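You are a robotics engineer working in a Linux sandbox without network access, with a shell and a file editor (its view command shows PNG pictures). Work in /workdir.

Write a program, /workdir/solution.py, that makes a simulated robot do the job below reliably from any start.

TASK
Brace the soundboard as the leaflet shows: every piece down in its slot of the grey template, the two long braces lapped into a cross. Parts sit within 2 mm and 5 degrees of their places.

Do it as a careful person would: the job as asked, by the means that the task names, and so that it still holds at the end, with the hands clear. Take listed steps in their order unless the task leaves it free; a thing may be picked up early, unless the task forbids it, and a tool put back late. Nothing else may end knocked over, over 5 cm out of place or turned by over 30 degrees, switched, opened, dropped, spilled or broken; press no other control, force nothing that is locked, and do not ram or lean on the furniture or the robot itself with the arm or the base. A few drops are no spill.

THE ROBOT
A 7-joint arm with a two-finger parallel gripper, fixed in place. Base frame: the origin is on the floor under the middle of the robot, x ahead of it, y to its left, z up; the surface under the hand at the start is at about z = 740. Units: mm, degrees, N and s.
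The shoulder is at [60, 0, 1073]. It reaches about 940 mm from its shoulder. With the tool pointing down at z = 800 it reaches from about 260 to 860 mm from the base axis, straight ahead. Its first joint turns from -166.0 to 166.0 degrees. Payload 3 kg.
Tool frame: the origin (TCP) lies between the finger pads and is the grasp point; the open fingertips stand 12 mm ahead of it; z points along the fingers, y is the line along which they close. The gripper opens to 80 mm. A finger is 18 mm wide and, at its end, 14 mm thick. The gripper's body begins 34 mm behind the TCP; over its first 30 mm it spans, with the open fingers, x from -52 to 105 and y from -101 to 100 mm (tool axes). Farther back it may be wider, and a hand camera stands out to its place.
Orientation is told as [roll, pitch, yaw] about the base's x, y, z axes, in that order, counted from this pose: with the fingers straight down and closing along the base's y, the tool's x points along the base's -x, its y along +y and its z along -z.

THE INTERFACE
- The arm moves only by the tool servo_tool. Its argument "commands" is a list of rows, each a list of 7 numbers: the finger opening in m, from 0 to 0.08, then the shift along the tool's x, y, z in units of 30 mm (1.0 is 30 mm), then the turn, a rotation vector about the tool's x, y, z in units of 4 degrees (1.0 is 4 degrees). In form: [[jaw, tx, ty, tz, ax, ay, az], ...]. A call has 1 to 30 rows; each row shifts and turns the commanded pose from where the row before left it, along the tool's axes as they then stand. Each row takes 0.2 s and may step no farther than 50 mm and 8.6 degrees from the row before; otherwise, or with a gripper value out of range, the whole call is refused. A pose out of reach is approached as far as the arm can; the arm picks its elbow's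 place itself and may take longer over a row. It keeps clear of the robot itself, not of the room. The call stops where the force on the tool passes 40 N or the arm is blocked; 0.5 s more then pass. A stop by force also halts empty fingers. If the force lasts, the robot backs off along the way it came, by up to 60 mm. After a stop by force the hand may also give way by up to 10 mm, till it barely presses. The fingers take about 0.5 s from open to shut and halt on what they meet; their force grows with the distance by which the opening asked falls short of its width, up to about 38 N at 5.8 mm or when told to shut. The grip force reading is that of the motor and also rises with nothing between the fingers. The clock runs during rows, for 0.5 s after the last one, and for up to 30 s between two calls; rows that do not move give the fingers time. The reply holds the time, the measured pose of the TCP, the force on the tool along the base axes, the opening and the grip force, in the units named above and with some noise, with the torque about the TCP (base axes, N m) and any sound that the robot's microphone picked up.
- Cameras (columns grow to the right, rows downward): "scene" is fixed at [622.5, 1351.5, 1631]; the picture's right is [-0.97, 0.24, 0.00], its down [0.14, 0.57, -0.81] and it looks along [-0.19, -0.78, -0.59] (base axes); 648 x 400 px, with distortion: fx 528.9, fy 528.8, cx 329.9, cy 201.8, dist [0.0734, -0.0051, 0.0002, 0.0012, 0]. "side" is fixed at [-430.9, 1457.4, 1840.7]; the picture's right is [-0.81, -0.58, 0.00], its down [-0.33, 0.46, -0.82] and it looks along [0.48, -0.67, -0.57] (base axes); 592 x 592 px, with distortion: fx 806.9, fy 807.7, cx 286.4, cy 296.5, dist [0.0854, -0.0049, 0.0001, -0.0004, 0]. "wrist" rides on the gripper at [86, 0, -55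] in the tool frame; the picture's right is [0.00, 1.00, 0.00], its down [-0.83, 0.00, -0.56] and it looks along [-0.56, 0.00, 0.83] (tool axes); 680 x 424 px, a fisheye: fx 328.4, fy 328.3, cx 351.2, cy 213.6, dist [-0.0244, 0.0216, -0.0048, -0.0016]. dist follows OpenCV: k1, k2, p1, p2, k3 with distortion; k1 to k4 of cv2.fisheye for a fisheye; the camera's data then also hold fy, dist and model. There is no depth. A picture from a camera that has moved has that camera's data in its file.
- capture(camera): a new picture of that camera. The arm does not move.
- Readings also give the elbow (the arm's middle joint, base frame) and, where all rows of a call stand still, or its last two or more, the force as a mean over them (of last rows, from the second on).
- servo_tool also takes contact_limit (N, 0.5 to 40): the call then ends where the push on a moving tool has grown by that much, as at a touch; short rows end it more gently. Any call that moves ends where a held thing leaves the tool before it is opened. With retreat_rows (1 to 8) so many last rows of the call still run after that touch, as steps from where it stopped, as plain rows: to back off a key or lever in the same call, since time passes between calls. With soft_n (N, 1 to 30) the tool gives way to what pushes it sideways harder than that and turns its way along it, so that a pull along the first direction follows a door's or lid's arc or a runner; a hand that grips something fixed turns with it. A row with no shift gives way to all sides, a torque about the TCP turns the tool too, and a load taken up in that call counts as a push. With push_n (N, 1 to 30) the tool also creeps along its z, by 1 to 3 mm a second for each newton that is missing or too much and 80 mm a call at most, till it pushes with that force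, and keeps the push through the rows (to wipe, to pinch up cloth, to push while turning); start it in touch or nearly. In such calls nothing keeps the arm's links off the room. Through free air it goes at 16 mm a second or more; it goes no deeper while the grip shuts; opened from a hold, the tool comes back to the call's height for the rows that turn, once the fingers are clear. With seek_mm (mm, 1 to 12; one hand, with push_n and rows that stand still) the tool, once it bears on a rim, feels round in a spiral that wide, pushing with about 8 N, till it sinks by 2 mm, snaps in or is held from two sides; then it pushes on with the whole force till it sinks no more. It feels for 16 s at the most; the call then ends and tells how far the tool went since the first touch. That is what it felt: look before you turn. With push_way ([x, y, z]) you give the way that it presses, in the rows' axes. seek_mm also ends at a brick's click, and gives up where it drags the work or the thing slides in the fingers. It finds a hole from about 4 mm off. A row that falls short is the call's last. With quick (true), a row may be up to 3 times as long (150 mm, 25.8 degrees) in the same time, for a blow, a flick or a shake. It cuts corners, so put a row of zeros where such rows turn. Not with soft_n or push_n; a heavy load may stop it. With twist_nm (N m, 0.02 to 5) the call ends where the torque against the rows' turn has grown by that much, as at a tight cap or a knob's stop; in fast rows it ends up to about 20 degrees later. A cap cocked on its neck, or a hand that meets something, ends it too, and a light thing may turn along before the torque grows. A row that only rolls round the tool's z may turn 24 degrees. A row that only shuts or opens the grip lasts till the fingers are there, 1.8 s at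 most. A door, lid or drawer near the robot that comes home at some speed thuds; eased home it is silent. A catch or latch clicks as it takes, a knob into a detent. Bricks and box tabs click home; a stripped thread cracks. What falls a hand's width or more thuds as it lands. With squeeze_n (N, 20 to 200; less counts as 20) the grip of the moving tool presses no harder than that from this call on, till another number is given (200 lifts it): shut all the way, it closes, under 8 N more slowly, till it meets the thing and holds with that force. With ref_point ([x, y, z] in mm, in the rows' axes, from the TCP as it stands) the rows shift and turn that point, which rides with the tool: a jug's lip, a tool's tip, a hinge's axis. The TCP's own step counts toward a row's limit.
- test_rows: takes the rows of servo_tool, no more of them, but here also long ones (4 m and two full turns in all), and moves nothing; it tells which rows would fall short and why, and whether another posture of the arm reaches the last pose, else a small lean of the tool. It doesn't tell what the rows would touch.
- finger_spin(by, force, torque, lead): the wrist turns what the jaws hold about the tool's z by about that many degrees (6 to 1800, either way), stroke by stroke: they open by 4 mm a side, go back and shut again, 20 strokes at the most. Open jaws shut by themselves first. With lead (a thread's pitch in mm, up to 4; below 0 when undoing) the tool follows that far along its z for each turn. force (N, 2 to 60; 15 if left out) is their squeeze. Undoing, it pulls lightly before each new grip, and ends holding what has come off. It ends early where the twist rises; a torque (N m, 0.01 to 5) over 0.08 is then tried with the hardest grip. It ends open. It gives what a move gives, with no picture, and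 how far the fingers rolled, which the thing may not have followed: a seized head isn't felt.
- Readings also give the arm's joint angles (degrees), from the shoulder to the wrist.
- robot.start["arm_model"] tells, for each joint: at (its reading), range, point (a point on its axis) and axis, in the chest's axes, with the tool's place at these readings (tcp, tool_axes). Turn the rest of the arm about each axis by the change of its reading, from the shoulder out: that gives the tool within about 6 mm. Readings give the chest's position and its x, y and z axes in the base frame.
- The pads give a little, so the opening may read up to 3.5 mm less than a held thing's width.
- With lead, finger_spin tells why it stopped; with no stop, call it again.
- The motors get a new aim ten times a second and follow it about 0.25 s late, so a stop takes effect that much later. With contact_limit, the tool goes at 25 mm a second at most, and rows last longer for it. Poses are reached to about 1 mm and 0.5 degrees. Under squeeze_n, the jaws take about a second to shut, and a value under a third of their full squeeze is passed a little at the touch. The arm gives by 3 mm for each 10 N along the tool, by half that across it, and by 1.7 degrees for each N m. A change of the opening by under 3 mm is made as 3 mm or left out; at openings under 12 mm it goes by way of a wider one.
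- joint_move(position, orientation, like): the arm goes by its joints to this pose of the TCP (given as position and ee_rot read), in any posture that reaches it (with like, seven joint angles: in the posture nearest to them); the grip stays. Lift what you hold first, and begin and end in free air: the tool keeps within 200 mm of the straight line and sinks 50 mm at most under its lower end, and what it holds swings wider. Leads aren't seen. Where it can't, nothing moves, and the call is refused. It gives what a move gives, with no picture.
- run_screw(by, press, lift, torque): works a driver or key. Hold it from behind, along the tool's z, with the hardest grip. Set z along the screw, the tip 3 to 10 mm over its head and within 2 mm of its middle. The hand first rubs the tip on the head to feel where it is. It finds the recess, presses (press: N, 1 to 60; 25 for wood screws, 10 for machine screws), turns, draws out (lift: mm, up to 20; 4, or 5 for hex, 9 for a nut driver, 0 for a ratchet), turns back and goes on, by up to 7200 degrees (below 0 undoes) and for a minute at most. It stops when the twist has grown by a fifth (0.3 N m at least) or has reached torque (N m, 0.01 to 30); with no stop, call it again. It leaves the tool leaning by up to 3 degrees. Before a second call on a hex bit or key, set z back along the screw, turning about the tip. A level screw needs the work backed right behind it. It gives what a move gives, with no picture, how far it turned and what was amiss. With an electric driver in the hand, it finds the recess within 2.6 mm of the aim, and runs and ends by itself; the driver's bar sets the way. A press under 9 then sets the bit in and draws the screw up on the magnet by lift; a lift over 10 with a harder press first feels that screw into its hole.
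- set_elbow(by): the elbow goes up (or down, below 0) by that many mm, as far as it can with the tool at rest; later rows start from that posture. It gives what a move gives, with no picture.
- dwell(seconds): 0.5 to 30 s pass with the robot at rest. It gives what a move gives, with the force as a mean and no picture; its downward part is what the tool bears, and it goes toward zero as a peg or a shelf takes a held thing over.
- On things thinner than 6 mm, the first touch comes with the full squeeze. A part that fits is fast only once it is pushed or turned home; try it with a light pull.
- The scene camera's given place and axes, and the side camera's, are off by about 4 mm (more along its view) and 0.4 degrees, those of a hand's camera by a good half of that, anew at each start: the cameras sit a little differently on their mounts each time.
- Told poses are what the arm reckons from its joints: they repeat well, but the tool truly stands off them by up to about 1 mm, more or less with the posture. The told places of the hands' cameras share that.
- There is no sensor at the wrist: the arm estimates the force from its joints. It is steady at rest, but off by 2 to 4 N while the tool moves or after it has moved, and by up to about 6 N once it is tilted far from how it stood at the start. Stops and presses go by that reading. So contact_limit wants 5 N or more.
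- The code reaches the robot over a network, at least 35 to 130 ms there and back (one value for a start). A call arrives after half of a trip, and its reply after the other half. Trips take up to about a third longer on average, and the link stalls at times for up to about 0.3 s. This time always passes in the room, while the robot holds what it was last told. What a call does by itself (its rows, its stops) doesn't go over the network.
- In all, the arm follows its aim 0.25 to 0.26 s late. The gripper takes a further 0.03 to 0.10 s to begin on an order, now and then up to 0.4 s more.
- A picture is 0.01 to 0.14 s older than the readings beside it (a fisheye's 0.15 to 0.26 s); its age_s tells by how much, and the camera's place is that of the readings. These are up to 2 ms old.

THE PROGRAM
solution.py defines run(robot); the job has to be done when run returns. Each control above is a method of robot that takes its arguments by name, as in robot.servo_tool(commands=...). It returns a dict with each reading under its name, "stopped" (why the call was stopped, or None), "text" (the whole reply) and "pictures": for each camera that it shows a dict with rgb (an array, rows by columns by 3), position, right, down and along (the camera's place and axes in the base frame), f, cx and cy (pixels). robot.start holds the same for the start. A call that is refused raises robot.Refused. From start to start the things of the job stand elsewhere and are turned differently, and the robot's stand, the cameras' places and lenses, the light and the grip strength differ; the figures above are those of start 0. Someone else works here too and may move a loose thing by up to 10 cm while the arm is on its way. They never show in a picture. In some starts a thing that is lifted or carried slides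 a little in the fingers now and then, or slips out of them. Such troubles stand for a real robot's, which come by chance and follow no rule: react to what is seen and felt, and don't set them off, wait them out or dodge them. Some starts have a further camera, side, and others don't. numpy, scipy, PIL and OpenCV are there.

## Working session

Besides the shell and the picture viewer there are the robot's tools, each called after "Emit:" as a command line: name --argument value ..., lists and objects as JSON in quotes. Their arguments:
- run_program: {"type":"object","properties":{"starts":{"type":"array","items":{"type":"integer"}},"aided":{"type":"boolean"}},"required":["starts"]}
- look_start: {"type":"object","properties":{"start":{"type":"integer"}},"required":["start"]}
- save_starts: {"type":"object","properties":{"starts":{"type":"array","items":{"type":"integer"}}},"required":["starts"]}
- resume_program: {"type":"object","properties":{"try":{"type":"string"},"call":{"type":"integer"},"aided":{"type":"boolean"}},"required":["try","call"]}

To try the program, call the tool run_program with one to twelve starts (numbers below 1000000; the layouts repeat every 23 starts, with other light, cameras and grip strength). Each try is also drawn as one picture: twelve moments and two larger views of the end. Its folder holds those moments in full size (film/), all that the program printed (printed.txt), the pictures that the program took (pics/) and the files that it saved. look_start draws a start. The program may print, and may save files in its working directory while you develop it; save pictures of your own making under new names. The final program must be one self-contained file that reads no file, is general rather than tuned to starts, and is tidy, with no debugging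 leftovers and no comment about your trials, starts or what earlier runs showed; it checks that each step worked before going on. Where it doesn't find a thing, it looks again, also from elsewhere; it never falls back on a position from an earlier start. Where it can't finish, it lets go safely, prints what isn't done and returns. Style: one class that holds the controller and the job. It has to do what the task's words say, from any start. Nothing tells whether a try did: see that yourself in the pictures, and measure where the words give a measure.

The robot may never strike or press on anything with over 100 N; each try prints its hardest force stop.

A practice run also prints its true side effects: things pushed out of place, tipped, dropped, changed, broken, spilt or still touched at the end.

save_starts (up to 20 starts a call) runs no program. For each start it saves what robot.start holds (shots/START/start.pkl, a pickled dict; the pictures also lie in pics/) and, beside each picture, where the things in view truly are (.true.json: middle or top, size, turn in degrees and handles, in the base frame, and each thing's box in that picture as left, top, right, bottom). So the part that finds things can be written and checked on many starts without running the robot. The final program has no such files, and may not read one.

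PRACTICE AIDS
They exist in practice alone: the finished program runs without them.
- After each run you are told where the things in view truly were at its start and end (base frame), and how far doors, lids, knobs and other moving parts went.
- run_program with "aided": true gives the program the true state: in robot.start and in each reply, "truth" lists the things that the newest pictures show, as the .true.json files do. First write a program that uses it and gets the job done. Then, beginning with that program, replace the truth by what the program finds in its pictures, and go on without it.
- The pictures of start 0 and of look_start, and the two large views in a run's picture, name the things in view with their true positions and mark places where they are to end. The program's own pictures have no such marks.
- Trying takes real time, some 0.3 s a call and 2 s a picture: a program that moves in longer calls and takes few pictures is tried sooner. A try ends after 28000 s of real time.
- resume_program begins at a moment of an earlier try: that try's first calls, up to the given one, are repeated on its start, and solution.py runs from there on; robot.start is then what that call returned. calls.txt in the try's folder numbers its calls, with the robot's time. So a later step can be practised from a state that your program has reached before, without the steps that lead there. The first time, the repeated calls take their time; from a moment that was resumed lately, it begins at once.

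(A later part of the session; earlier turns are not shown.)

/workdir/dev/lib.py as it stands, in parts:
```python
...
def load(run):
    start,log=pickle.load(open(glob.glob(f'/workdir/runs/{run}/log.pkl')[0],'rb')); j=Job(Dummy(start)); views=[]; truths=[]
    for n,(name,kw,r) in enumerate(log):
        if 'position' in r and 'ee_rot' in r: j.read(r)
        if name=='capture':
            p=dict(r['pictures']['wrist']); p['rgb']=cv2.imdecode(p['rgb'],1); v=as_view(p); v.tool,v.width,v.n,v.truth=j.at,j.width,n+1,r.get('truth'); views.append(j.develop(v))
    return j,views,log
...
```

```bash
cd /workdir; cat src/d_where.py src/z_dev.py; cat dev/lib.py dev/ed.py dev/t14.py
```

```text
    # ------------------------------------------------------------ what stands where

    def slot(self, index):
        _, x, y, yaw = STEPS[index]
        return self.board @ shift(x, y, -SLOT_DEPTH) @ turn(z=yaw)

    def empty_slots(self):
        return [index for index in range(len(STEPS)) if index not in self.seated]

    def things(self, without=None):
        return [thing for thing in self.loose + self.clutter + list(self.seated.values()) if thing is not without]

    def overboard(self, pose):
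        return cv2.pointPolygonTest(self.bench, tuple(pose[:2, 3]), True) < 15

    def terrain(self, things, margin=0):
        """A function that gives the height of whatever stands at given points."""
        cell = 1.5
        heights = np.full((1500, 1500), self.table, np.float32)
        solids = [(hull_of(carry(thing.pose, chunk)), margin) for thing in things for chunk in chunks(thing.piece)]
        solids.append((flat([carry(turn(z=angle), (115, 0, 0)) + SHOULDER for angle in range(0, 360, 20)], 900), 0))
        if self.board is not None:
            parts = [flat(BASE, BASE_TOP), template_outline(5)] + [flat(clamp, CLAMP_TOP) for clamp in clamp_outlines()]
            solids += [(carry(self.board, part), margin) for part in parts]
        if self.leaflet is not None:
            for rise in np.arange(0, 1, 0.04):
                level = np.array([(-222, 139 * rise - 12), (222, 139 * rise - 12), (222, 205), (-222, 205)])
                solids.append((carry(self.leaflet, flat(level, 265 * (rise + 0.04))), 0))
        for shape, grow in sorted(solids, key=lambda solid: solid[0][0, 2]):
            pixels = shape[:, :2] / cell + 750
            paint(heights, pixels, shape[0, 2])
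            if grow:
                cv2.polylines(heights, [np.round(pixels * 8).astype(np.int32)], True, shape[0, 2], int(2 * grow / cell), shift=3)
        return lambda points: heights[tuple(np.clip(np.round(points[..., k] / cell + 750).astype(int), 0, 1499) for k in (1, 0))]

    def known_shapes(self, view, things, slots):
        """The polygons in a view that show these things and slots, the leaflet and the board's pale rims."""
        def seen(pose, polygon):
            return project(view, carry(pose, subdivide(polygon, 8)[0] if len(polygon) < 30 else polygon))

        def band(first, second):
            a, b = (project(view, carry(self.board, ring)) for ring in (first, second))
            return [hull([a[i - 1], a[i], b[i - 1], b[i]]) for i in range(len(a))]

        border = subdivide(flat(BASE), 12)[0]
        shapes = band(border + [0, 0, BASE_TOP], border + [0, 0, MAT_TOP])
        shapes += band(template_outline(-3), template_outline(9) + [0, 0, BASE_TOP])
        shapes += band(sound_hole(), sound_hole() + [0, 0, BASE_TOP])
        shapes += [hull(project(view, carry(self.board, np.vstack([flat(c), flat(c, CLAMP_TOP)])))) for c in clamp_outlines()]
        shapes += [seen(self.slot(index), slot_rim(STEPS[index][0])) for index in slots]
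        shapes += [shape for thing in things for shape in outlines(thing.piece, thing.pose, view)]
        if self.leaflet is not None:
            shapes += [seen(self.leaflet, LEAFLET[face]) for face in ([0, 1, 4, 3], [0, 1, 2], [3, 4, 5])]
        return shapes

    def find_leaflet(self, views):
        """The leaflet's foot is a block of its width that no view shows as mat, with mat before and beside it."""
        step, half = 5, 52
        grid = ground(self.board[:2, 3] - 750, self.board[:2, 3] + 750, self.table, step)
        mat = np.nan_to_num(np.fmax.reduce(seen_from_above(views, 'mat', grid)))
        mat[self.terrain([])(grid) > self.table] = 0.5
        matches = []
        for yaw in range(0, 360, 2):
            pattern = np.zeros((2 * half + 1,) * 2, np.float32)
            for (width, front, back), weight in [((235, -25, 90), 1), ((210, 0, 90), 0), ((210, 0, 40), -1)]:
                block = [(-width, front, 0), (width, front, 0), (width, back, 0), (-width, back, 0)]
                paint(pattern, carry(turn(z=yaw), block)[:, :2] / step + half, weight)
            score = cv2.filter2D(mat - 0.5, -1, pattern, borderType=cv2.BORDER_CONSTANT) / abs(pattern).sum()
            score *= grid @ turn(z=yaw)[:3, 1] > 400
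            cell = np.unravel_index(score.argmax(), score.shape)
            matches.append((score[cell], shift(*grid[cell]) @ turn(z=yaw)))
        score, pose = max(matches, key=lambda match: match[0])
        self.leaflet = pose if score > 0.3 else None

    def find_bench(self, views):
        """Notes where the mat lies bare and how far the table is known to reach."""
        step, low = 3.0, self.board[:2, 3] - 750
        grid = ground(low, low + 1500, self.table, step)
        bare = (np.nan_to_num(np.fmax.reduce(seen_from_above(views, 'mat', grid))) > 0.5).astype(np.uint8)
        bare = cv2.medianBlur(bare, 3)
        _, labels, boxes, _ = cv2.connectedComponentsWithStats(cv2.erode(bare, np.ones((3, 3), np.uint8)))
        wide = np.isin(labels, 1 + np.flatnonzero(boxes[1:, 4] > 0.2 * boxes[1:, 4].max()))
        self.bench = hull(np.vstack([grid[wide][:, :2], carry(self.board, flat(BASE))[:, :2]]))
        self.bare = lambda points: sample(bare, (points[None, :, :2] - low) / step).all()

    def lay(self, piece, rest, middle, way, floor):
        """The pose that a piece takes when it is laid there."""
        x = np.arange(-piece.length / 2, piece.length / 2, 2)
        heights = floor(middle + np.outer(x, way))
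        slopes = np.linspace(-0.4, 0.4, 81)
        levels = (heights - np.outer(slopes, x)).max(1)
        best = (levels + abs(slopes)).argmin()
        yaw = np.degrees(np.arctan2(way[1], way[0]))
        return shift(*middle, levels[best]) @ turn(z=yaw) @ turn(y=-np.degrees(np.arctan(slopes[best]))) @ rest

    def identify(self, streak, wanted, views, floor, evidence=None):
        """The piece and pose that suit a blob best, with how well the views bear them out."""
        middle, way, length = streak
        views = sorted((view for view in views if shows(view, np.r_[middle, self.table])),
                       key=lambda view: norm(view.pose[:2, 3] - middle))[:4]
        best = SimpleNamespace(score=0.0)
        for piece in wanted:
            spare = (piece.length - length) / 2
            for slide in [0] if -12 < spare < 7 else [-spare, spare] if spare > 0 else []:
                centre = middle + slide * way
                if evidence and (evidence(centre + np.outer(np.linspace(-0.47, 0.47, 20) * piece.length, way)) < 0.3).mean() > 0.2:
                    continue
                for rest in rests(piece) + [shift(z=PLATE_REST.height) @ rest for rest in rests(piece) if piece is PLATE]:
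                    pose = self.lay(piece, rest, centre, way, floor)
                    level = abs(pose[2, 0]) < 0.005
                    pose = fit_piece(piece, pose, views, [9, 9, 0.3, 0.3, 0.1, 6] if level else [9, 9, 3, 5, 3, 6], (7, 4, 2))
                    score = agreement(piece, pose, views) - 0.08 * (pose[2, 2] < 0.7)
                    if score > best.score:
                        best = SimpleNamespace(piece=piece, pose=pose, score=score)
        return best

    def missing(self):
        wanted = [step[0] for step in STEPS]
        for thing in self.loose + list(self.seated.values()):
            wanted.pop([piece is thing.piece for piece in wanted].index(True))
        return wanted

    def find_pieces(self, views, middle, reach):
        """Adds to the loose things those missing pieces that the views show within reach of a place."""
        step, low = 2.0, np.asarray(middle[:2]) - reach
        floor = self.terrain(self.seated.values())
        grid = ground(low, low + 2 * reach, 0, step)
        grid[..., 2] = self.terrain([])(grid)
        for lift, tone in itertools.product((3, 13, 22), ('pale', 'dark')):
            wanted = list({piece.name: piece for piece in self.missing() if piece.tone == tone}.values())
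            if not wanted:
                continue
            open_views = [masked(view, self.known_shapes(view, self.things(), range(len(STEPS)))) for view in views]
            carved = np.fmin.reduce(seen_from_above(open_views, tone, grid + [0, 0, lift]))
            found = [self.identify(streak, wanted, open_views, floor, lambda xy: sample(carved, (xy[None] - low) / step))
                     for streak in streaks(carved, grid)]
            for thing in sorted(found, key=lambda thing: -thing.score):
                if thing.score > 0.5 and any(piece is thing.piece for piece in self.missing()):
                    self.loose.append(thing)


import pickle, time, traceback
class Recorder:
    def __init__(s, robot):
        s.robot, s.start, s.Refused, s.log = robot, robot.start, robot.Refused, []
    def __getattr__(s, name):
        def call(**kw):
            r = getattr(s.robot, name)(**kw)
            q = {k: v for k, v in r.items() if k != 'text'}
            if q.get('pictures'):
                q['pictures'] = {n: dict(p, rgb=None) for n, p in q['pictures'].items()}
            s.log.append((name, kw, q))
            if r['stopped']: note('   stop:', r['stopped'][:90], 'z=%.1f w=%.1f' % (r['position'][2], r['grip_width']), r['force'])
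            return r
        return call
NOTES, SNAPS = [], []
def note(*a): NOTES.append('%d ' % len(REC.log) + ' '.join(str(np.round(x, 2)) if isinstance(x, (float, np.ndarray, np.floating)) else str(x) for x in a))
def brief(x):
    if isinstance(x, np.ndarray) and x.shape == (4, 4): return '(%.1f %.1f %.1f %.1f)' % (*x[:3, 3], heading(x))
    if hasattr(x, 'piece'): return x.piece.name + brief(x.pose) + ('%.2f' % x.score if hasattr(x, 'score') else '')
    if isinstance(x, (int, bool, float, np.bool_)) or x is None: return str(x)
    return '.'
def traced(name):
    f = getattr(Job, name)
    def g(self, *a):
        SNAPS.append((len(REC.log), name, pickle.dumps(([x for x in a if not hasattr(x, 'rgb') and not callable(x)] if name != 'find_pieces' else list(a[1:]), {k: v for k, v in vars(self).items() if k not in ('robot', 'bare')}))))
        try: r = f(self, *a)
        except RuntimeError as e:
            if name in ('attempt', 'get_bearings', 'recover'): note(name, 'TROUBLE', e)
            raise
        if name not in ('attempt',): note(name, *[brief(x) for x in a], '->', brief(r))
        if name == 'find_pieces': note('   missing', [p.name for p in self.missing()])
        return r
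    setattr(Job, name, g)
for _n in 'attempt get_bearings recover find_pieces feel_template inspect any_grasp pick lay_down aim_at_slot insert check'.split(): traced(_n)
def run(robot):
    global REC
    np.set_printoptions(suppress=True, linewidth=200, precision=2)
    REC = Recorder(robot); j = Job(REC); t = time.process_time()
    try: DEV(j) if 'DEV' in globals() else j.run()
    except Exception: print(traceback.format_exc()[-900:])
    print('calls', len(REC.log), 'cpu %.0f' % (time.process_time() - t), 'seated', len(j.seated))
    pickle.dump((dict(robot.start, pictures=None), REC.log, SNAPS), open('log.pkl', 'wb')); open('trace.txt', 'w').write('\n'.join(NOTES) + '\n')
import sys,pickle,time,glob,json
exec(''.join(open(f).read() for f in sorted(glob.glob('/workdir/src/[a-y]_*.py'))))
np.set_printoptions(suppress=True, linewidth=200, precision=2)
class Dummy:
    def __init__(s,start): s.start=start
def load(run):
    start,log=pickle.load(open(glob.glob(f'/workdir/runs/{run}/log.pkl')[0],'rb')); j=Job(Dummy(start)); views=[]; truths=[]
    for n,(name,kw,r) in enumerate(log):
        if 'position' in r and 'ee_rot' in r: j.read(r)
        if name=='capture':
            p=dict(r['pictures']['wrist']); p['rgb']=cv2.imdecode(p['rgb'],1); v=as_view(p); v.tool,v.width,v.n,v.truth=j.at,j.width,n+1,r.get('truth'); views.append(j.develop(v))
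    return j,views,log
def dots(im,px,col,k=1):
    for p in px:
        x,y=int(round((p[0]+.5)*k-.5)),int(round((p[1]+.5)*k-.5))
        if 0<=x<im.shape[1] and 0<=y<im.shape[0]: im[y,x]=col
def sheet(ims,n,name='a'):
    ims=list(ims)
    while len(ims)%n: ims.append(0*ims[0])
    cv2.imwrite(f'/workdir/view/{name}.png',np.vstack([np.hstack(ims[i:i+n]) for i in range(0,len(ims),n)])[...,::-1])
def grey(m,lo=-.3,hi=1.3): return np.dstack([np.clip((m-lo)/(hi-lo)*255,0,255).astype(np.uint8)]*3)
RUNS={'009_start2':(452.9,261.7,-45),'009_start0':(405,214,-90),'009_start14':(523,261.7,-45),'009_start8':(505,15.3,-90),'009_start5':(593.5,261.7,-45),'009_start19':(487.7,297,-45)}
def calibrated(run):
    import os
    j,V,log=load(run); f=f'/workdir/dev/cal_{run}.pkl'
    if os.path.exists(f): j.board,j.mount=pickle.load(open(f,'rb'))
    else:
        b=RUNS[run]; j.board=shift(b[0],b[1],760)@turn(z=b[2]); j.learn_colours(V[1]); V=[j.develop(v) for v in V]
        j.fit_board(V[1:2],[9,9,9,3]+[1e-3]*6,(5,4,3,2)); U=V[1:2]+V[11:]
        q=j.fit_board(U,[9,9,9,3,3,3,3,.5,.5,.5],(12,10,8,6,4)); U=V[1:]; q=j.fit_board(U,[9,9,9,3,3,3,3,.5,.5,.5],(4,3,3,2,2)); dz=760-j.board[2,3]
        j.board=shift(z=dz)@j.board; j.mount=inv(U[0].told)@shift(z=dz)@U[0].told@j.mount
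        print(run,q,dz,j.board[:3,3],heading(j.board),j.mount[:3,3],rotvec(j.mount))
        pickle.dump((j.board,j.mount),open(f,'wb'))
    j.develop(V[1]); j.learn_colours(V[1]); V=[j.develop(v) for v in V]
    T={(t['name'],tuple(t['centre'])):t for v in V for t in (v.truth or [])}
    return j,V,[T[k] for k in sorted(T)]
NAMES={'dark bridge plate':'bridge plate','flat neck graft':'neck graft'}
def compare(j,T):
    for th in j.loose:
        c=carry(th.pose,[0,0,th.piece.height/2]); t=min(T,key=lambda t:norm(np.array(t['centre'])-c))
        yaw=t['yaw']-(90 if 'plate' in t['name'] else 0); m=360/len(th.piece.twins)
        print('   %-28s %.2f %s d=%s dyaw=%.1f up=%.2f'%(th.piece.name,th.score,'' if NAMES.get(t['name'],t['name'])==th.piece.name else 'WRONG '+t['name'],c-t['centre'],(heading(th.pose)-yaw+m/2)%m-m/2,th.pose[2,2]))
    print('   missing',[p.name for p in j.missing()])
def note(*a): print(*[np.round(x,2) if isinstance(x,(float,np.ndarray,np.floating)) else x for x in a])
def brief(x): return x.piece.name+str(x.pose[:3,3])+' %.1f %.2f'%(heading(x.pose),x.score)
KINDS={k.name:k for k in (PLATE,LOW_CROSS,HIGH_CROSS,LONG_TONE,SHORT_TONE,FINGER,GRAFT,THICK,TAIL,PLATE_REST)}
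class Run:
    def __init__(s,name):
        s.dir=glob.glob(f'/workdir/runs/{name}*')[0]; s.start,s.log,s.snaps=pickle.load(open(s.dir+'/log.pkl','rb'))
    def job(s,n,name=None):
        """state at the last traced entry at or before call n"""
        k,nm,b=[x for x in s.snaps if x[0]<=n and name in (None,x[1])][-1]; a,st=pickle.loads(b); j=Job(Dummy(s.start)); vars(j).update(st)
        for t in j.things()+([j.held] if j.held else [])+[x for x in a if hasattr(x,'piece')]: t.piece=KINDS[t.piece.name]
        return j,a
    def view(s,j,n):
        r=s.log[n-1][2]; p=dict(r['pictures']['wrist']); p['rgb']=cv2.imread(sorted(glob.glob(s.dir+'/pics/*_wrist.png'))[1+s.shots().index(n)])[...,::-1].copy()
        j.read([x[2] for x in s.log[:n] if 'ee_rot' in x[2]][-1]); v=as_view(p); v.tool,v.width,v.truth=j.at,j.width,r.get('truth'); return j.develop(v)
    def shots(s,a=0,b=1e9): return [i+1 for i,x in enumerate(s.log) if x[0]=='capture' and a<=i+1<=b]
def overlay(v,items,k=2,box=None,dim=True):
    im=v.lens['rgb'].copy()
    if dim: im[v.clear==0]=im[v.clear==0]*.6
    im=cv2.resize(im,None,fx=k,fy=k,interpolation=cv2.INTER_CUBIC)
    for pts,col in items: dots(im,project(v,pts),col,k)
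    return im if box is None else im[box[1]*k:box[3]*k,box[0]*k:box[2]*k]
def layout(i):
    b,T=pickle.load(open('/workdir/dev/layouts.pkl','rb'))[i]; j=Job(Dummy(dict(position=[400,0,1000],ee_rot=[0,0,0],grip_width=80))); j.board=b
    for t in T:
        nm=NAMES.get(t['name'],t['name'])
        if 'leaflet' in nm: j.leaflet=shift(*t['centre'][:2],740)@turn(z=t['yaw'])@shift(y=-96)
        elif nm in KINDS: j.loose.append(SimpleNamespace(piece=KINDS[nm],pose=shift(*t['centre'][:2],t['foot_top_z'][0])@turn(z=t['yaw']-90*('plate' in nm))))
    return j
def ed(name,*pairs):
    import glob
    p=glob.glob(f'/workdir/src/{name}_*.py')[0]; s=open(p).read()
    for a,b in zip(pairs[::2],pairs[1::2]):
        if isinstance(a,tuple):
            i=s.index(a[0]); k=s.index(a[1],i+1); s=s[:i]+b+s[k:]
        else:
            assert s.count(a)==1,(s.count(a),a); s=s.replace(a,b)
    open(p,'w').write(s)
exec(open('dev/lib.py').read())
for i in range(23):
    j=layout(i); walls=j.terrain([]); out=[]
    for idx,st in enumerate(STEPS):
        if all(j.seat_for(idx,g,walls) is None for g in j.grips(st[0])): out.append(f'NOSEAT {idx}')
        if j.vantage(j.slot(idx)[:3,3],[heading(j.slot(idx))+90,heading(j.slot(idx))-90],42+st[0].length/9) is None: out.append(f'NOCHECK {idx}')
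    order=[s[0] for s in STEPS]
    for th in sorted(j.loose,key=lambda t:[p is t.piece for p in order].index(True)):
        idx=[p is th.piece for p in order].index(True); floor=j.terrain(j.things(th),1.5)
        if j.vantage(j.middle(th),[heading(th.pose)+90,heading(th.pose)-90],42+th.piece.length/9) is None: out.append('NOVIEW '+th.piece.name)
        if j.usual_grip(idx,th.pose,floor,walls) is None:
            r=polar(th.pose@DOWN)[1]
            try: g=inv(th.pose)@j.any_grasp(th,floor); p=polar(j.any_grasp(th,floor)); out.append('%s r%.0f x%.0f z%.1f lean(%.0f %.0f)'%(th.piece.name[:10],r,g[0,3],carry(g,(0,0,12))[2],*np.degrees(np.arcsin(g[:2,2]))))
            except RuntimeError: out.append('FAIL %s r%.0f'%(th.piece.name,r))
        j.forget(th)
    print(i,out)
```

```bash
cd /workdir; cat src/e_work.py
```

```text
    # ------------------------------------------------------------ finding one piece

    def middle(self, thing):
        return carry(thing.pose, [0, 0, thing.piece.height / 2])

    def forget(self, thing):
        self.loose = [other for other in self.loose if other is not thing]

    def open_view(self, view, thing=None, slot=None):
        """The view without all that is known, but for this thing and this slot."""
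        return masked(view, self.known_shapes(view, self.things(thing), [i for i in self.empty_slots() if i != slot]))

    def search(self, place):
        """Looks from several sides at the surroundings of a place for whatever pieces are missing."""
        self.jaw = 80.0
        point, facing = np.r_[place[:2], self.table], heading(self.aim @ DOWN)
        poses = [self.vantage(point, [facing + yaw], 130) for yaw in (0, 90, 180, 270)]
        poses = sorted((pose for pose in poses if pose is not None), key=lambda pose: polar(pose)[3])
        if poses:
            self.find_pieces([self.look(pose) for pose in poses], point, 240)

    def choose(self, index):
        """The loose piece for a step: one that was dropped on the board, else the nearest that stands upright."""
        piece, slot = STEPS[index][0], self.slot(index)
        for offset in (None, 0, 12):
            if offset is not None:
                self.loose = []
                self.find_pieces(self.survey(offset), self.board[:3, 3], 720)
            suitable = [thing for thing in self.loose if thing.piece is piece]
            if suitable:
                return min(suitable, key=lambda thing: norm((thing.pose - slot)[:2, 3]) + 2000 * (self.middle(thing)[2] < self.table + 14))
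        raise RuntimeError(f'no {piece.name} was found')

    def side_view(self, pose, length):
        self.jaw = 80.0
        vantage = self.vantage(carry(pose, (0, 0, 0)), [heading(pose) + 90, heading(pose) - 90], 42 + length / 9)
        if vantage is None:
            raise RuntimeError('a piece lies where the hand cannot look at it')
        return self.look(vantage)

    def inspect(self, thing):
        """Looks at a loose piece from its side to make sure what it is and how it lies."""
        piece, middle = thing.piece, self.middle(thing)
        view = self.open_view(self.side_view(shift(*middle) @ turn(z=heading(thing.pose)), piece.length), thing)
        kinds = [LOW_CROSS, HIGH_CROSS] if piece.length == LOW_CROSS.length else [piece]
        way = thing.pose[:2, 0] / norm(thing.pose[:2, 0])
        found = self.identify((middle[:2], way, piece.length), kinds, [view], self.terrain(self.seated.values()))
        note('   side', brief(found) if found.score else 0)  #DEV
        if found.score < 0.55:
            self.forget(thing)
            self.search(middle)
            raise RuntimeError(f'the {piece.name} was not where it had been seen')
        if found.piece is not piece:
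            for other in self.loose:
                other.piece = piece if other.piece is found.piece else other.piece
        thing.piece, thing.pose = found.piece, found.pose
        if found.piece is not piece:
            raise RuntimeError('it was the other cross brace')
        return view

    # ------------------------------------------------------------ planning

    def grips(self, piece):
        """The usual ways to hold a piece, as its poses in the tool's frame: the camera looks at its nearer end."""
        return [inv(shift(x, 0, piece.tips + 12) @ turn(z=flip) @ DOWN)
                for x in piece.holds for flip in ([0, 180] if x == 0 else [180 * (x > 0)])]

    def workable(self, tool, jaw, floor, gap):
        return in_reach(tool) and in_reach(tool @ shift(z=-40)) and clearance(tool, hand_points(jaw), floor) > gap

    def seat_for(self, index, grip, walls):
        """The piece's pose in its slot that the hand can reach with this grip, if any."""
        seats = [self.slot(index) @ twin for twin in STEPS[index][0].twins]
        seats = [seat for seat in seats if self.workable(shift(z=15) @ seat @ inv(grip), 40, walls, 0)]
        return min(seats, key=lambda seat: abs(polar(seat @ inv(grip))[3] - polar(self.aim)[3]), default=None)

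    def usual_grip(self, index, pose, floor, walls):
        """A usual grip with which a piece can be taken from this pose and put straight into its slot, if any."""
        piece = STEPS[index][0]
        grips = [grip for grip in self.grips(piece) if self.workable(pose @ inv(grip), piece.width + 7, floor, 0.3)
                 and self.seat_for(index, grip, walls) is not None]
        return min(grips, key=lambda grip: abs(polar(pose @ inv(grip))[3] - polar(self.aim)[3]), default=None)

    def any_grasp(self, thing, floor):
        """The least awkward tool pose that gets hold of a piece where the usual grips do not."""
        piece = thing.piece
        body = hand_points(piece.width + 7)
        places = np.arange(0, piece.length / 2 - 8, 7) if piece is not PLATE else np.arange(0, 34, 8)
        options = itertools.product(np.r_[places, -places[1:]], (0, 180), range(-18, 19, 3), range(-30, 31, 6))
        for x, flip, roll, pitch in sorted(options, key=lambda o: abs(o[0]) / 8 + 2.5 * abs(o[2]) + abs(o[3])):
            tool = thing.pose @ shift(x) @ turn(z=flip) @ turn(roll, pitch) @ shift(z=12) @ DOWN
            rise = max(1.2 - clearance(tool, body, floor), 1)
            top = piece.points[abs(piece.points[:, 0] - x) < 5, 2].max()
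            if rise + piece.width / 2 * np.sin(np.radians(abs(roll))) < top - 2.5:
                tool = shift(z=rise) @ tool
                if self.workable(tool, piece.width + 7, floor, 0.5):
                    return tool
        raise RuntimeError(f'the {piece.name} lies where the hand cannot take it')

    def parking_place(self, index):
        """A bare place on the mat nearby from which the held piece can be taken with a usual grip."""
        piece, now = self.held.piece, self.aim @ self.grip
        floor, walls = self.terrain(self.things(), 6), self.terrain([])
        room = ground((-piece.length / 2 - 12, -piece.width / 2 - 24), (piece.length / 2 + 13, piece.width / 2 + 25), 0, 4).reshape(-1, 3)
        places = ground(now[:2, 3] - 480, now[:2, 3] + 480, self.table, 24).reshape(-1, 3)
        options = itertools.product([place for place in places if self.bare(place[None])], range(-180, 180, 15))
        for place, spin in sorted(options, key=lambda o: norm(o[0] - now[:3, 3]) + 1.5 * abs(o[1])):
            pose = shift(*place) @ turn(z=heading(now) + spin)
            points = carry(pose, room)
            if self.bare(points) and floor(points).max() < self.table + 1 and 290 < polar(pose @ DOWN)[1] < 730:
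                if self.workable(shift(z=3) @ pose @ inv(self.grip), piece.width + 8, floor, 0):
                    if self.usual_grip(index, shift(z=1) @ pose, floor, walls) is not None:
                        return pose
        raise RuntimeError(f'there is no room to lay the {piece.name} down')

    # ------------------------------------------------------------ handling

    def pick(self, thing, tool, side_view):
        """Takes a piece with the tool at about this pose, after a last look along it."""
        piece, grip = thing.piece, inv(tool) @ thing.pose
        self.jaw = 80.0
        view = self.open_view(self.look(tool @ shift(z=-38)), thing)
        level = abs(thing.pose[2, 0]) < 0.005
        pose = fit_piece(piece, thing.pose, [view, side_view], [3, 3, 0.3, 0.2, 0.1, 2] if level else [3, 3, 3, 3, 3, 2])
        pose = fit_piece(piece, pose, [view], [0.5, 1, 0.1, 0.1, 0.05, 0.5], (4, 2, 2))
        note('   along', (inv(thing.pose) @ pose)[:3, 3], heading(inv(thing.pose) @ pose), agreement(piece, pose, [view]))  #DEV
        if agreement(piece, pose, [view]) < 0.5:
            raise RuntimeError(f'the {piece.name} does not lie as it seemed to')
        thing.pose, tool = pose, pose @ inv(grip)
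        self.set_jaw(piece.width + 7)
        self.move(line(self.aim, tool @ shift(z=-piece.height - 3), 12))
        if self.send(line(self.aim, tool, 3) + [tool], contact_limit=9):
            raise RuntimeError(f'the fingers met something on the way to the {piece.name}')
        self.trim(tool, np.zeros(3), (1.2, 0.7, 0.3 if piece.tips < SLOT_DEPTH else 0.6))
        self.set_jaw(0)
        if abs(self.width - piece.width + 1) > 2.5:
            raise RuntimeError(f'the fingers did not close on the {piece.name}')
        grip = inv(self.at) @ pose                      # the jaws have centred it and turned its faces to theirs
        across = np.array([0, np.sign(grip[1, 1]), 0])
        along = grip[:3, 0] * [1, 0, 1] / norm(grip[::2, 0])
        grip[:3] = np.c_[along, across, np.cross(along, across), grip[:3, 3] * [1, 0, 1]]
        self.forget(thing)
        self.held, self.grip = thing, grip
        self.move(line(self.aim, shift(z=14) @ self.aim, 6))

    def let_go(self):
        """Takes the load off the fingers, opens them a little and draws them away."""
        piece, self.held = self.held.piece, None
        self.send(line(self.aim, at_height(self.aim, self.at[2, 3] + 0.7), 2))
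        self.set_jaw(max(piece.width + 5, 12.5))
        self.move(line(self.aim, self.aim @ shift(z=-piece.height - 12), 6))

    def lay_down(self, pose):
        """Lowers the held piece onto this place until it bears."""
        thing, tool = self.held, pose @ inv(self.grip)
        self.travel(shift(z=16) @ tool)
        self.send(line(self.aim, shift(z=-2) @ tool, 1.2), contact_limit=8)
        thing.pose = pose
        self.let_go()
        self.loose.append(thing)

    def aim_at_slot(self, index, seat):
        """Holds the piece beside its slot and measures both in one picture. Gives the seat, or None if the piece slid."""
        piece = self.held.piece
        view = self.look(seat @ shift(0, self.best_side(index, seat), 21) @ inv(self.grip))
        held = SimpleNamespace(piece=piece, pose=self.at @ self.grip)
        open_view = self.open_view(view)
        pose = fit_piece(piece, held.pose, [open_view], [4, 1, 2, 0.3, 2, 1], (16, 10, 6, 3, 2))
        note('   in hand', (inv(held.pose) @ pose)[:3, 3], rotvec(inv(held.pose) @ pose), agreement(piece, pose, [open_view]))  #DEV
        if abs(carry(pose, piece.corners) - carry(held.pose, piece.corners)).max() > 2.5:
            return None
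        held.pose = fit_piece(piece, held.pose, [open_view], [1, 1, 0.05, 0.05, 0.03, 1], (6, 4, 2, 2))
        if agreement(piece, held.pose, [open_view]) < 0.5:
            return None
        self.grip = inv(self.at) @ held.pose
        view = masked(view, [shape for thing in self.things() + [held] for shape in outlines(thing.piece, thing.pose, view)], 3)
        others = [i for i in self.empty_slots() if i != index]
        board, _ = fit_slots(view, self.board, [index] + others, [1.5, 1.5, 0.3, 0.05, 0.05, 0.4], (8, 5, 3))
        board, share = fit_slots(view, board, [index], [0.3, 0.3, 0.01, 0.01, 0.01, 0.1], (3, 2, 2))
        note('   grip', self.grip[:3, 3], 'slot', (inv(seat) @ board @ inv(self.board) @ seat)[:3, 3], heading(inv(self.board) @ board), share)  #DEV
        if share < 0.3:
            raise RuntimeError(f'the slot of the {piece.name} was not made out')
        return board @ inv(self.board) @ seat

    def best_side(self, index, seat):
        """How far to the side to hold the piece for its slot to show and its end to stand against bare template."""
        piece = self.held.piece
        return piece.width + 7

    def insert(self, index, seat):
        """Dips the piece's nearer end into the slot, slides it up to the slot's end and lowers the rest after it.

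        The lapped brace has no play lengthwise and goes straight down. Tells whether the piece went in.
        """
        piece = self.held.piece
        lapped = piece is HIGH_CROSS
        toe = np.sign(self.grip[0, 0]) * piece.length / 2
        give = 0 if lapped else np.sign(toe)
        tilt = np.sign(toe) * max(np.degrees(3.5 / piece.length), 1.0 if lapped else 1.3, 4 * (piece is PLATE))
        bottom = max(0, SLOT_DEPTH + 12 - self.grip[2, 3])          # the fingertips may meet the template first
        above = SLOT_DEPTH + 2 + 3 * lapped
        guide = carry(self.grip, (LAP + (toe - LAP) / 3 if lapped else toe, 0, 0))

        def tool(x, y, z, tilted):
            return seat @ shift(x + toe, y, z) @ turn(y=tilt * tilted) @ shift(-toe) @ inv(self.grip)

        self.move(line(self.aim, tool(0, 0, 21, 0), 8))
        tries = [(0, 0), (0, 0.5), (0, -0.5), (0.7, 0), (-0.7, 0), (0, 0), (0.7, 0.5), (-0.7, -0.5), (0.7, -0.5), (-0.7, 0.5),
                 (0, 1.0), (0, -1.0), (1.4, 0), (-1.4, 0)]
        for x, y in tries:
            start = tool(x - 1.4 * give, y, above, 1)
            self.move(line(self.aim, start, 5))
            self.trim(start, guide, (0.22 if lapped else 0.6, 0.17, 0.7))
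            offset = shift(*(self.aim - start)[:3, 3])
            stages = [self.aim] + [offset @ stage for stage in (
                tool(x - 1.4 * give, y, 2, 1), tool(x + 0.9 * give, y, 2, 1), tool(x + 0.9 * give, y, bottom, 0),
                tool(x + 0.3 * give, y, bottom - 1.5, 0))]
            self.send([pose for a, b in zip(stages, stages[1:]) for pose in line(a, b, 1.5)] + stages[-1:], contact_limit=14)
            height = carry(inv(seat) @ self.at, self.grip[:3, 3] * [0, 0, 1])[2]
            note('   tap', x, y, height - bottom, (inv(seat) @ self.at @ self.grip)[:2, 3], rotvec(inv(seat) @ self.at @ self.grip), REC.log[-1][2]['force'])  #DEV
            if height < bottom + 0.3 * (SLOT_DEPTH - bottom):
                return True
            self.move(line(self.aim, shift(z=above + 2 - height) @ self.aim, 4))
        return False

    def check(self, index):
        """Looks whether a piece lies in its slot with both ends down; one that rides on the rim counts as loose."""
        piece, slot = STEPS[index][0], self.slot(index)
        self.seated.pop(index, None)
        thing = SimpleNamespace(piece=piece, pose=slot)
        self.loose.append(thing)
        view = self.open_view(self.side_view(slot, piece.length), thing, index)
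        rim = slot[2, 3] + min(SLOT_DEPTH, piece.height - 1)
        starts = [slot @ shift(z=(a + b) / 2) @ turn(y=np.degrees((a - b) / piece.length)) for a in (0, SLOT_DEPTH) for b in (0, SLOT_DEPTH)]
        poses = [fit_piece(piece, start, [view], [1.5, 0.5, 1, 0.2, 60 / piece.length, 0.3], (5, 3, 2), rim) for start in starts]
        thing.pose = max(poses, key=lambda pose: agreement(piece, pose, [view], rim))
        note('   ends', carry(inv(slot) @ thing.pose, rectangle(piece.length, 0))[:2, 2], (inv(slot) @ thing.pose)[:2, 3], agreement(piece, thing.pose, [view], rim))  #DEV
        if agreement(piece, thing.pose, [view], rim) < 0.5:
            self.forget(thing)
            self.search(slot[:3, 3])
        elif (carry(thing.pose, rectangle(piece.length, 0))[:, 2] - slot[2, 3]).max() < 2.8:
            self.forget(thing)
            self.seated[index] = SimpleNamespace(piece=piece, pose=slot)
        return index in self.seated

    def recover(self):
        """Frees the hand after a trouble, and looks for a piece that it lost."""
        lost = self.held and self.width < 3
        if lost:
            place, self.held = (self.at @ self.grip)[:3, 3], None
        if not self.held:
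            self.set_jaw(max(self.width + 5, self.jaw, 12.5))
        self.move(line(self.aim, shift(z=30) @ self.aim, 8))
        if lost:
            self.search(place)

    # ------------------------------------------------------------ the steps

    def attempt(self, index):
        """Brings a step's piece one stage nearer to its slot."""
        if not self.held:
            thing = self.choose(index)
            side_view = self.inspect(thing)
            floor, walls = self.terrain(self.things(thing), 1.5 if thing.piece is not PLATE else 0), self.terrain([])
            if thing.pose[2, 2] < 0.7:
                raise RuntimeError('lying')
            if thing.piece is PLATE and abs(thing.pose[2, 3] - self.table - PLATE_REST.height) < 2 and not self.clutter:
                self.clutter.append(SimpleNamespace(piece=PLATE_REST, pose=at_height(thing.pose, self.table)))
            grip = self.usual_grip(index, thing.pose, floor, walls)
            self.pick(thing, self.any_grasp(thing, floor) if grip is None else thing.pose @ inv(grip), side_view)
            seat = None if grip is None else self.seat_for(index, grip, walls)
            if seat is not None:
                seat = self.aim_at_slot(index, seat)
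            if seat is not None and self.insert(index, seat):
                self.let_go()
                return self.check(index)
        self.lay_down(self.parking_place(index))
        return False

    def seat_piece(self, index):
        trouble = f'the {STEPS[index][0].name} did not go into its slot'
        for _ in range(10):
            try:
                if self.attempt(index):
                    return
            except RuntimeError as error:
                trouble = error
                self.recover()
        raise RuntimeError(trouble)

    def run(self):
        try:
            self.get_bearings()
            for index in range(len(STEPS)):
                self.seat_piece(index)
        except RuntimeError as error:
            print(f'Not finished: {error}. Not in their slots:', ', '.join(STEPS[i][0].name for i in self.empty_slots()))
        self.move(line(self.aim, shift(z=120) @ self.aim, 30))


def run(robot):
    Job(robot).run()
```

View /workdir/start0/pics/000_scene.png

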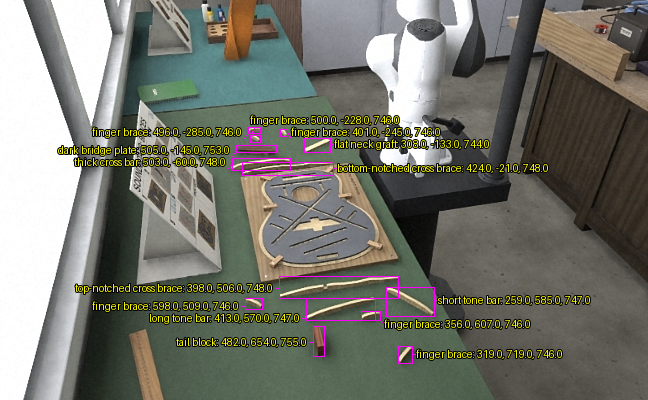

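```bash
cd /workdir; ls runs/012*; ls dev; sed 's/  */ /g' runs/012*/trace.txt | cut -c1-170 | head -70
```

```text
calls.txt
film
film.png
log.pkl
pics
printed.txt
solution.py
trace.txt
base.py
build.sh
cal_009_start0.pkl
cal_009_start14.pkl
cal_009_start19.pkl
cal_009_start2.pkl
cal_009_start5.pkl
cal_009_start8.pkl
col.py
col2.py
ed.py
exp1.py
exp2.py
exp3.py
exp4.py
geo.pkl
geo.py
layouts.pkl
layouts.py
leaf.py
lib.py
mech.py
outline.py
prof.py
q.py
show.py
sweep.py
t1.py
t10.py
t11.py
t12.py
t13.py
t14.py
t15.py
t2.py
t3.py
t4.py
t5.py
t6.py
t7.py
t8.py
t9.py
truth.py
v.py
v2.py
32 stop: stopped in row 11: the force on the tool changed by as much as was asked; the commanded po z=772.5 w=0.0 [-1.3, 0.9, -0.3]
33 probe 760.5 [-1.3, 0.7, 1.5]
34 feel_template -> 760.5
34 find_pieces . . 720 -> None
34 missing []
34 get_bearings -> None
36 side bridge plate(585.9 -399.7 750.9 -165.0)0.90
36 inspect bridge plate(585.9 -399.7 750.9 -165.0)0.77 -> .
38 along [-0.57 0.46 0.18] -0.01 0.93
41 trim 0 [ 0.16 -0.28 0.14] [-0.06 -0.24 -0.07]
43 pick bridge plate(586.6 -400.0 751.1 -165.0)0.77 (563.7 -405.5 764.6 -165.0) . -> None
46 in hand [0.62 0.29 0.38] [-0. -0.21 -0.32] 0.84
46 grip [-22.84 -0.34 13.65] slot [ 0.12 -0.15 0.13] -0.0 0.94
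46 aim_at_slot 0 (505.0 86.3 755.5 -180.0) -> (504.9 86.4 755.6 -180.0)
51 trim 3 [-0.47 -0.17 0. ] [-0.15 0.06 -0.11]
52 tap 0 0 -0.22 [0.08 0.29] [ 0.08 -0.06 -0.1 ] [0.5, 0.8, 0.7]
52 insert 0 (504.9 86.4 755.6 -180.0) -> True
57 ends [-0.03 0.95] [-0.16 0.13] 0.78
57 check 0 -> True
59 side top-notched cross brace(681.1 357.9 741.1 -156.5)0.88
59 inspect top-notched cross brace(681.1 357.9 741.1 -156.5)0.80 -> .
61 along [-0.44 0.72 0.89] 0.04 0.66
65 trim 1 [-0.01 0.05 -0.14] [-0.19 0.07 0.21]
67 pick top-notched cross brace(681.8 357.4 742.0 -156.5)0.80 (743.5 385.1 760.1 23.5) . -> None
70 in hand [-0.65 0.58 0.35] [0. 0.73 0.5 ] 0.95
70 grip [-67.77 0.51 19.05] slot [-0.64 -0.78 -0.19] -0.54 0.77
70 aim_at_slot 1 (480.3 40.0 755.5 -45.0) -> (479.3 39.9 755.3 -45.5)
73 trim 1 [-0.09 0.18 0.02] [-0. 0.13 0.15]
74 tap 0 0 0.64 [-0.23 -0.45] [ 0.02 -0.07 -0.05] [0.5, 0.1, 5.5]
74 insert 1 (479.3 39.9 755.3 -45.5) -> True
79 ends [ 0.04 -0.06] [-0.68 -0.43] 0.96
79 check 1 -> True
81 side bottom-notched cross brace(342.3 -386.4 741.0 -86.8)0.87
81 inspect bottom-notched cross brace(342.3 -386.4 741.0 -86.8)0.74 -> .
83 along [ 0.26 0.36 -0.25] -0.06 0.61
87 trim 1 [-0.14 0.18 -0.43] [0.01 0.17 0.29]
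89 pick bottom-notched cross brace(342.7 -386.6 740.8 -86.8)0.74 (346.0 -450.3 760.0 -86.8) . -> None
92 in hand [ 1.97 -0.45 -0.27] [ 0.03 -0.66 0.06] 0.66
92 aim_at_slot 2 (529.8 40.0 755.5 -135.0) -> None
94 stop: stopped in row 15: the force on the tool changed by as much as was asked; the commanded po z=764.7 w=5.9 [0.1, 0.6, -1.8]
97 lay_down (587.7 -281.8 740.5 165.0) -> None
99 side bottom-notched cross brace(585.6 -280.8 741.3 165.2)0.87
99 inspect bottom-notched cross brace(585.6 -280.8 741.3 165.2)0.74 -> .
101 along [-0.28 0.09 0.59] 0.15 0.74
104 trim 0 [-0.37 0.39 -0.14] [ 0.02 -0.11 0.09]
106 pick bottom-notched cross brace(585.8 -280.9 741.9 165.4)0.74 (523.7 -264.3 760.3 165.2) . -> None
108 in hand [ 0.67 -0.58 -0.39] [-0.02 -1.77 0.11] 0.65
108 aim_at_slot 2 (529.8 40.0 755.5 -135.0) -> None
111 stop: stopped in row 17: the force on the tool changed by as much as was asked; the commanded po z=761.7 w=6.2 [-1.2, -0.1, -2.2]
114 lay_down (588.0 414.2 740.5 -120.0) -> None
116 side bottom-notched cross brace(588.4 414.6 741.2 -119.8)0.84
116 inspect bottom-notched cross brace(588.4 414.6 741.2 -119.8)0.74 -> .
118 along [-0.14 0.65 0.69] -0.18 0.62
121 trim 0 [ 0.15 -0.04 -0.27] [-0.03 -0.02 0.23]
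123 pick bottom-notched cross brace(589.0 414.4 741.9 -120.0)0.74 (556.5 359.1 760.2 -119.8) . -> None
126 in hand [ 0.96 -0.52 -0.28] [-0.02 -1.98 0.19] 0.61
126 aim_at_slot 2 (529.8 40.0 755.5 -135.0) -> None
128 stop: stopped in row 16: the force on the tool changed by as much as was asked; the commanded po z=761.1 w=6.2 [1.2, 0.8, -2.0]
131 lay_down (587.4 -281.9 740.5 165.0) -> None
133 side bottom-notched cross brace(587.3 -282.1 741.3 165.2)0.86
133 inspect bottom-notched cross brace(587.3 -282.1 741.3 165.2)0.74 -> .
135 along [ 0.14 -0.27 0.59] 0.26 0.73
138 trim 0 [ 0.01 0.08 -0.1 ] [ 0.02 -0.13 0.22]
140 pick bottom-notched cross brace(587.3 -281.8 741.9 165.4)0.74 (525.5 -265.6 760.3 165.2) . -> None
142 in hand [ 0.15 -0.27 0.2 ] [ 0. -0.7 -0.09] 0.66
142 grip [-64.1 0.2 19.15] slot [ 0.25 -0.2 0.15] 0.01 0.58
142 aim_at_slot 2 (529.8 40.0 755.5 -135.0) -> (529.5 40.0 755.6 -134.9)
153 trim 9 [ 0.22 -0.28 -0.33] [-0.02 0.39 0.17]
154 tap 0 0 0.86 [-0.41 0.61] [ 0.28 0.01 -0.17] [-1.7, 0.2, 4.9]
154 insert 2 (529.5 40.0 755.6 -134.9) -> True
```

```bash
cd /workdir; python3 -c "
import pickle
s=pickle.load(open('shots/0/start.pkl','rb'))
for j in s['arm_model']['joints'] if 'joints' in s['arm_model'] else s['arm_model'].items(): print(j)
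print({k:v for k,v in s['arm_model'].items() if k!='joints'})
"; cat dev/t13.py; python3 dev/t14.py
```

```text
('at', [68.82, -10.32, 0.39, 137.92, 0.31, 52.51, 69.15])
('range', [[-164.0, 164.0], [-99.0, 99.0], [-164.0, 164.0], [6.0, 174.0], [-164.0, 164.0], [-33.0, 179.0], [-209.0, 119.0]])
('point', [[60.0, 0.0, 0.0], [60.0, 0.0, 0.0], [39.6, -52.8, 310.9], [68.4, 23.1, 325.7], [194.4, 354.5, 156.7], [194.4, 354.5, 156.7], [225.6, 436.6, 49.5]])
('axis', [[0.0, 0.0, 1.0], [-0.9325, 0.3613, 0.0], [-0.0647, -0.167, 0.9838], [-0.9348, 0.3551, -0.0012], [0.282, 0.7404, -0.6102], [-0.9337, 0.3582, 0.0031], [-0.0036, -0.0007, -1.0]])
('slides', [False, False, False, False, False, False, False])
('tcp', [225.2, 436.5, -50.5])
('tool_axes', [[-1.0, 0.0025, 0.0036], [0.0025, 1.0, -0.0007], [-0.0036, -0.0007, -1.0]])
{'at': [68.82, -10.32, 0.39, 137.92, 0.31, 52.51, 69.15], 'range': [[-164.0, 164.0], [-99.0, 99.0], [-164.0, 164.0], [6.0, 174.0], [-164.0, 164.0], [-33.0, 179.0], [-209.0, 119.0]], 'point': [[60.0, 0.0, 0.0], [60.0, 0.0, 0.0], [39.6, -52.8, 310.9], [68.4, 23.1, 325.7], [194.4, 354.5, 156.7], [194.4, 354.5, 156.7], [225.6, 436.6, 49.5]], 'axis': [[0.0, 0.0, 1.0], [-0.9325, 0.3613, 0.0], [-0.0647, -0.167, 0.9838], [-0.9348, 0.3551, -0.0012], [0.282, 0.7404, -0.6102], [-0.9337, 0.3582, 0.0031], [-0.0036, -0.0007, -1.0]], 'slides': [False, False, False, False, False, False, False], 'tcp': [225.2, 436.5, -50.5], 'tool_axes': [[-1.0, 0.0025, 0.0036], [0.0025, 1.0, -0.0007], [-0.0036, -0.0007, -1.0]]}
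exec(open('dev/lib.py').read())
R=Run(sys.argv[1]); ims=[]
for n in map(int,sys.argv[2].split(',')):
    j,a=R.job(n-1,'aim_at_slot'); v=R.view(j,n); P=v.tool@j.grip; o=j.open_view(v); pc=j.held.piece
    im=overlay(o,[(carry(P,pc.points),(0,255,0)),(carry(a[1],subdivide(slot_rim(pc),1)[0]),(255,0,255))],2)
    for p,e in trace(pc,P,[o],6,0): dots(im,e.pixels,(255,0,0),2); dots(im,e.pixels+.4,(255,0,0),2)
    ims.append(im[:,500:900])
sheet(ims,len(ims))
0 []
1 ['bottom-not r634 x-0 z1.2 lean(0 0)', 'finger bra r800 x0 z3.4 lean(0 -6)', 'finger bra r794 x1 z2.1 lean(-6 0)']
2 ['bottom-not r711 x126 z1.2 lean(0 0)', 'finger bra r345 x0 z7.8 lean(-0 15)']
3 ['bottom-not r573 x0 z1.2 lean(0 0)', 'short tone r801 x21 z1.2 lean(0 0)', 'FAIL finger brace r355', 'tail block r790 x-0 z2.5 lean(-0 -3)']
4 ['finger bra r786 x7 z1.2 lean(0 0)', 'thick cros r687 x81 z4.0 lean(-18 0)', 'tail block r726 x8 z24.6 lean(-6 0)']
5 ['FAIL bridge plate r861', 'bottom-not r730 x0 z1.2 lean(0 0)', 'long tone  r724 x-21 z1.2 lean(0 0)', 'short tone r815 x-43 z2.1 lean(6 0)', 'FAIL neck graft r854', 'thick cros r801 x-28 z1.2 lean(0 0)']
6 ['bridge pla r833 x29 z1.0 lean(-24 0)', 'bottom-not r618 x-0 z1.2 lean(0 0)', 'thick cros r871 x-72 z3.1 lean(12 -0)']
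7 ['finger bra r332 x0 z8.3 lean(-0 -18)']
8 ['FAIL short tone bar r857']
9 ['bottom-not r627 x-0 z1.2 lean(0 0)', 'finger bra r553 x-7 z7.8 lean(-0 -15)']
10 ['bottom-not r587 x0 z1.2 lean(0 0)']
11 ['finger bra r787 x-7 z1.2 lean(0 0)']
12 ['bottom-not r576 x0 z1.2 lean(0 0)', 'long tone  r802 x-49 z1.2 lean(0 0)', 'neck graft r825 x-36 z2.1 lean(6 -0)']
13 ['top-notche r557 x14 z13.2 lean(0 0)', 'bottom-not r495 x0 z1.2 lean(0 0)', 'short tone r838 x21 z6.6 lean(0 15)', 'finger bra r806 x-2 z3.1 lean(12 0)', 'finger bra r814 x2 z3.1 lean(-12 0)']
14 ['FAIL bridge plate r881', 'bottom-not r656 x-0 z1.2 lean(0 0)', 'long tone  r633 x63 z1.2 lean(0 0)', 'finger bra r789 x-1 z2.1 lean(6 -0)']
15 ['FAIL bridge plate r857', 'top-notche r464 x14 z13.2 lean(0 0)', 'bottom-not r644 x0 z1.2 lean(0 0)', 'FAIL finger brace r719', 'neck graft r804 x0 z4.0 lean(0 6)']
16 ['finger bra r805 x8 z2.1 lean(-6 0)', 'finger bra r793 x0 z2.3 lean(0 -3)', 'neck graft r804 x0 z4.0 lean(-0 -6)']
17 ['bottom-not r556 x0 z1.2 lean(0 0)']
18 ['bottom-not r553 x0 z1.2 lean(0 0)', 'FAIL finger brace r575']
19 ['FAIL bridge plate r861', 'bottom-not r639 x-0 z1.2 lean(0 0)', 'finger bra r790 x-1 z2.1 lean(6 -0)', 'tail block r792 x-14 z1.2 lean(0 0)']
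20 ['bottom-not r668 x-0 z1.2 lean(0 0)', 'short tone r833 x-53 z4.0 lean(18 -0)', 'finger bra r797 x-1 z3.2 lean(6 -3)']
21 ['bottom-not r569 x0 z1.2 lean(0 0)', 'finger bra r769 x-7 z8.2 lean(0 0)']
22 ['finger bra r334 x-8 z8.1 lean(6 15)', 'finger bra r347 x-7 z1.2 lean(0 0)', 'thick cros r800 x-21 z1.2 lean(0 0)']
```

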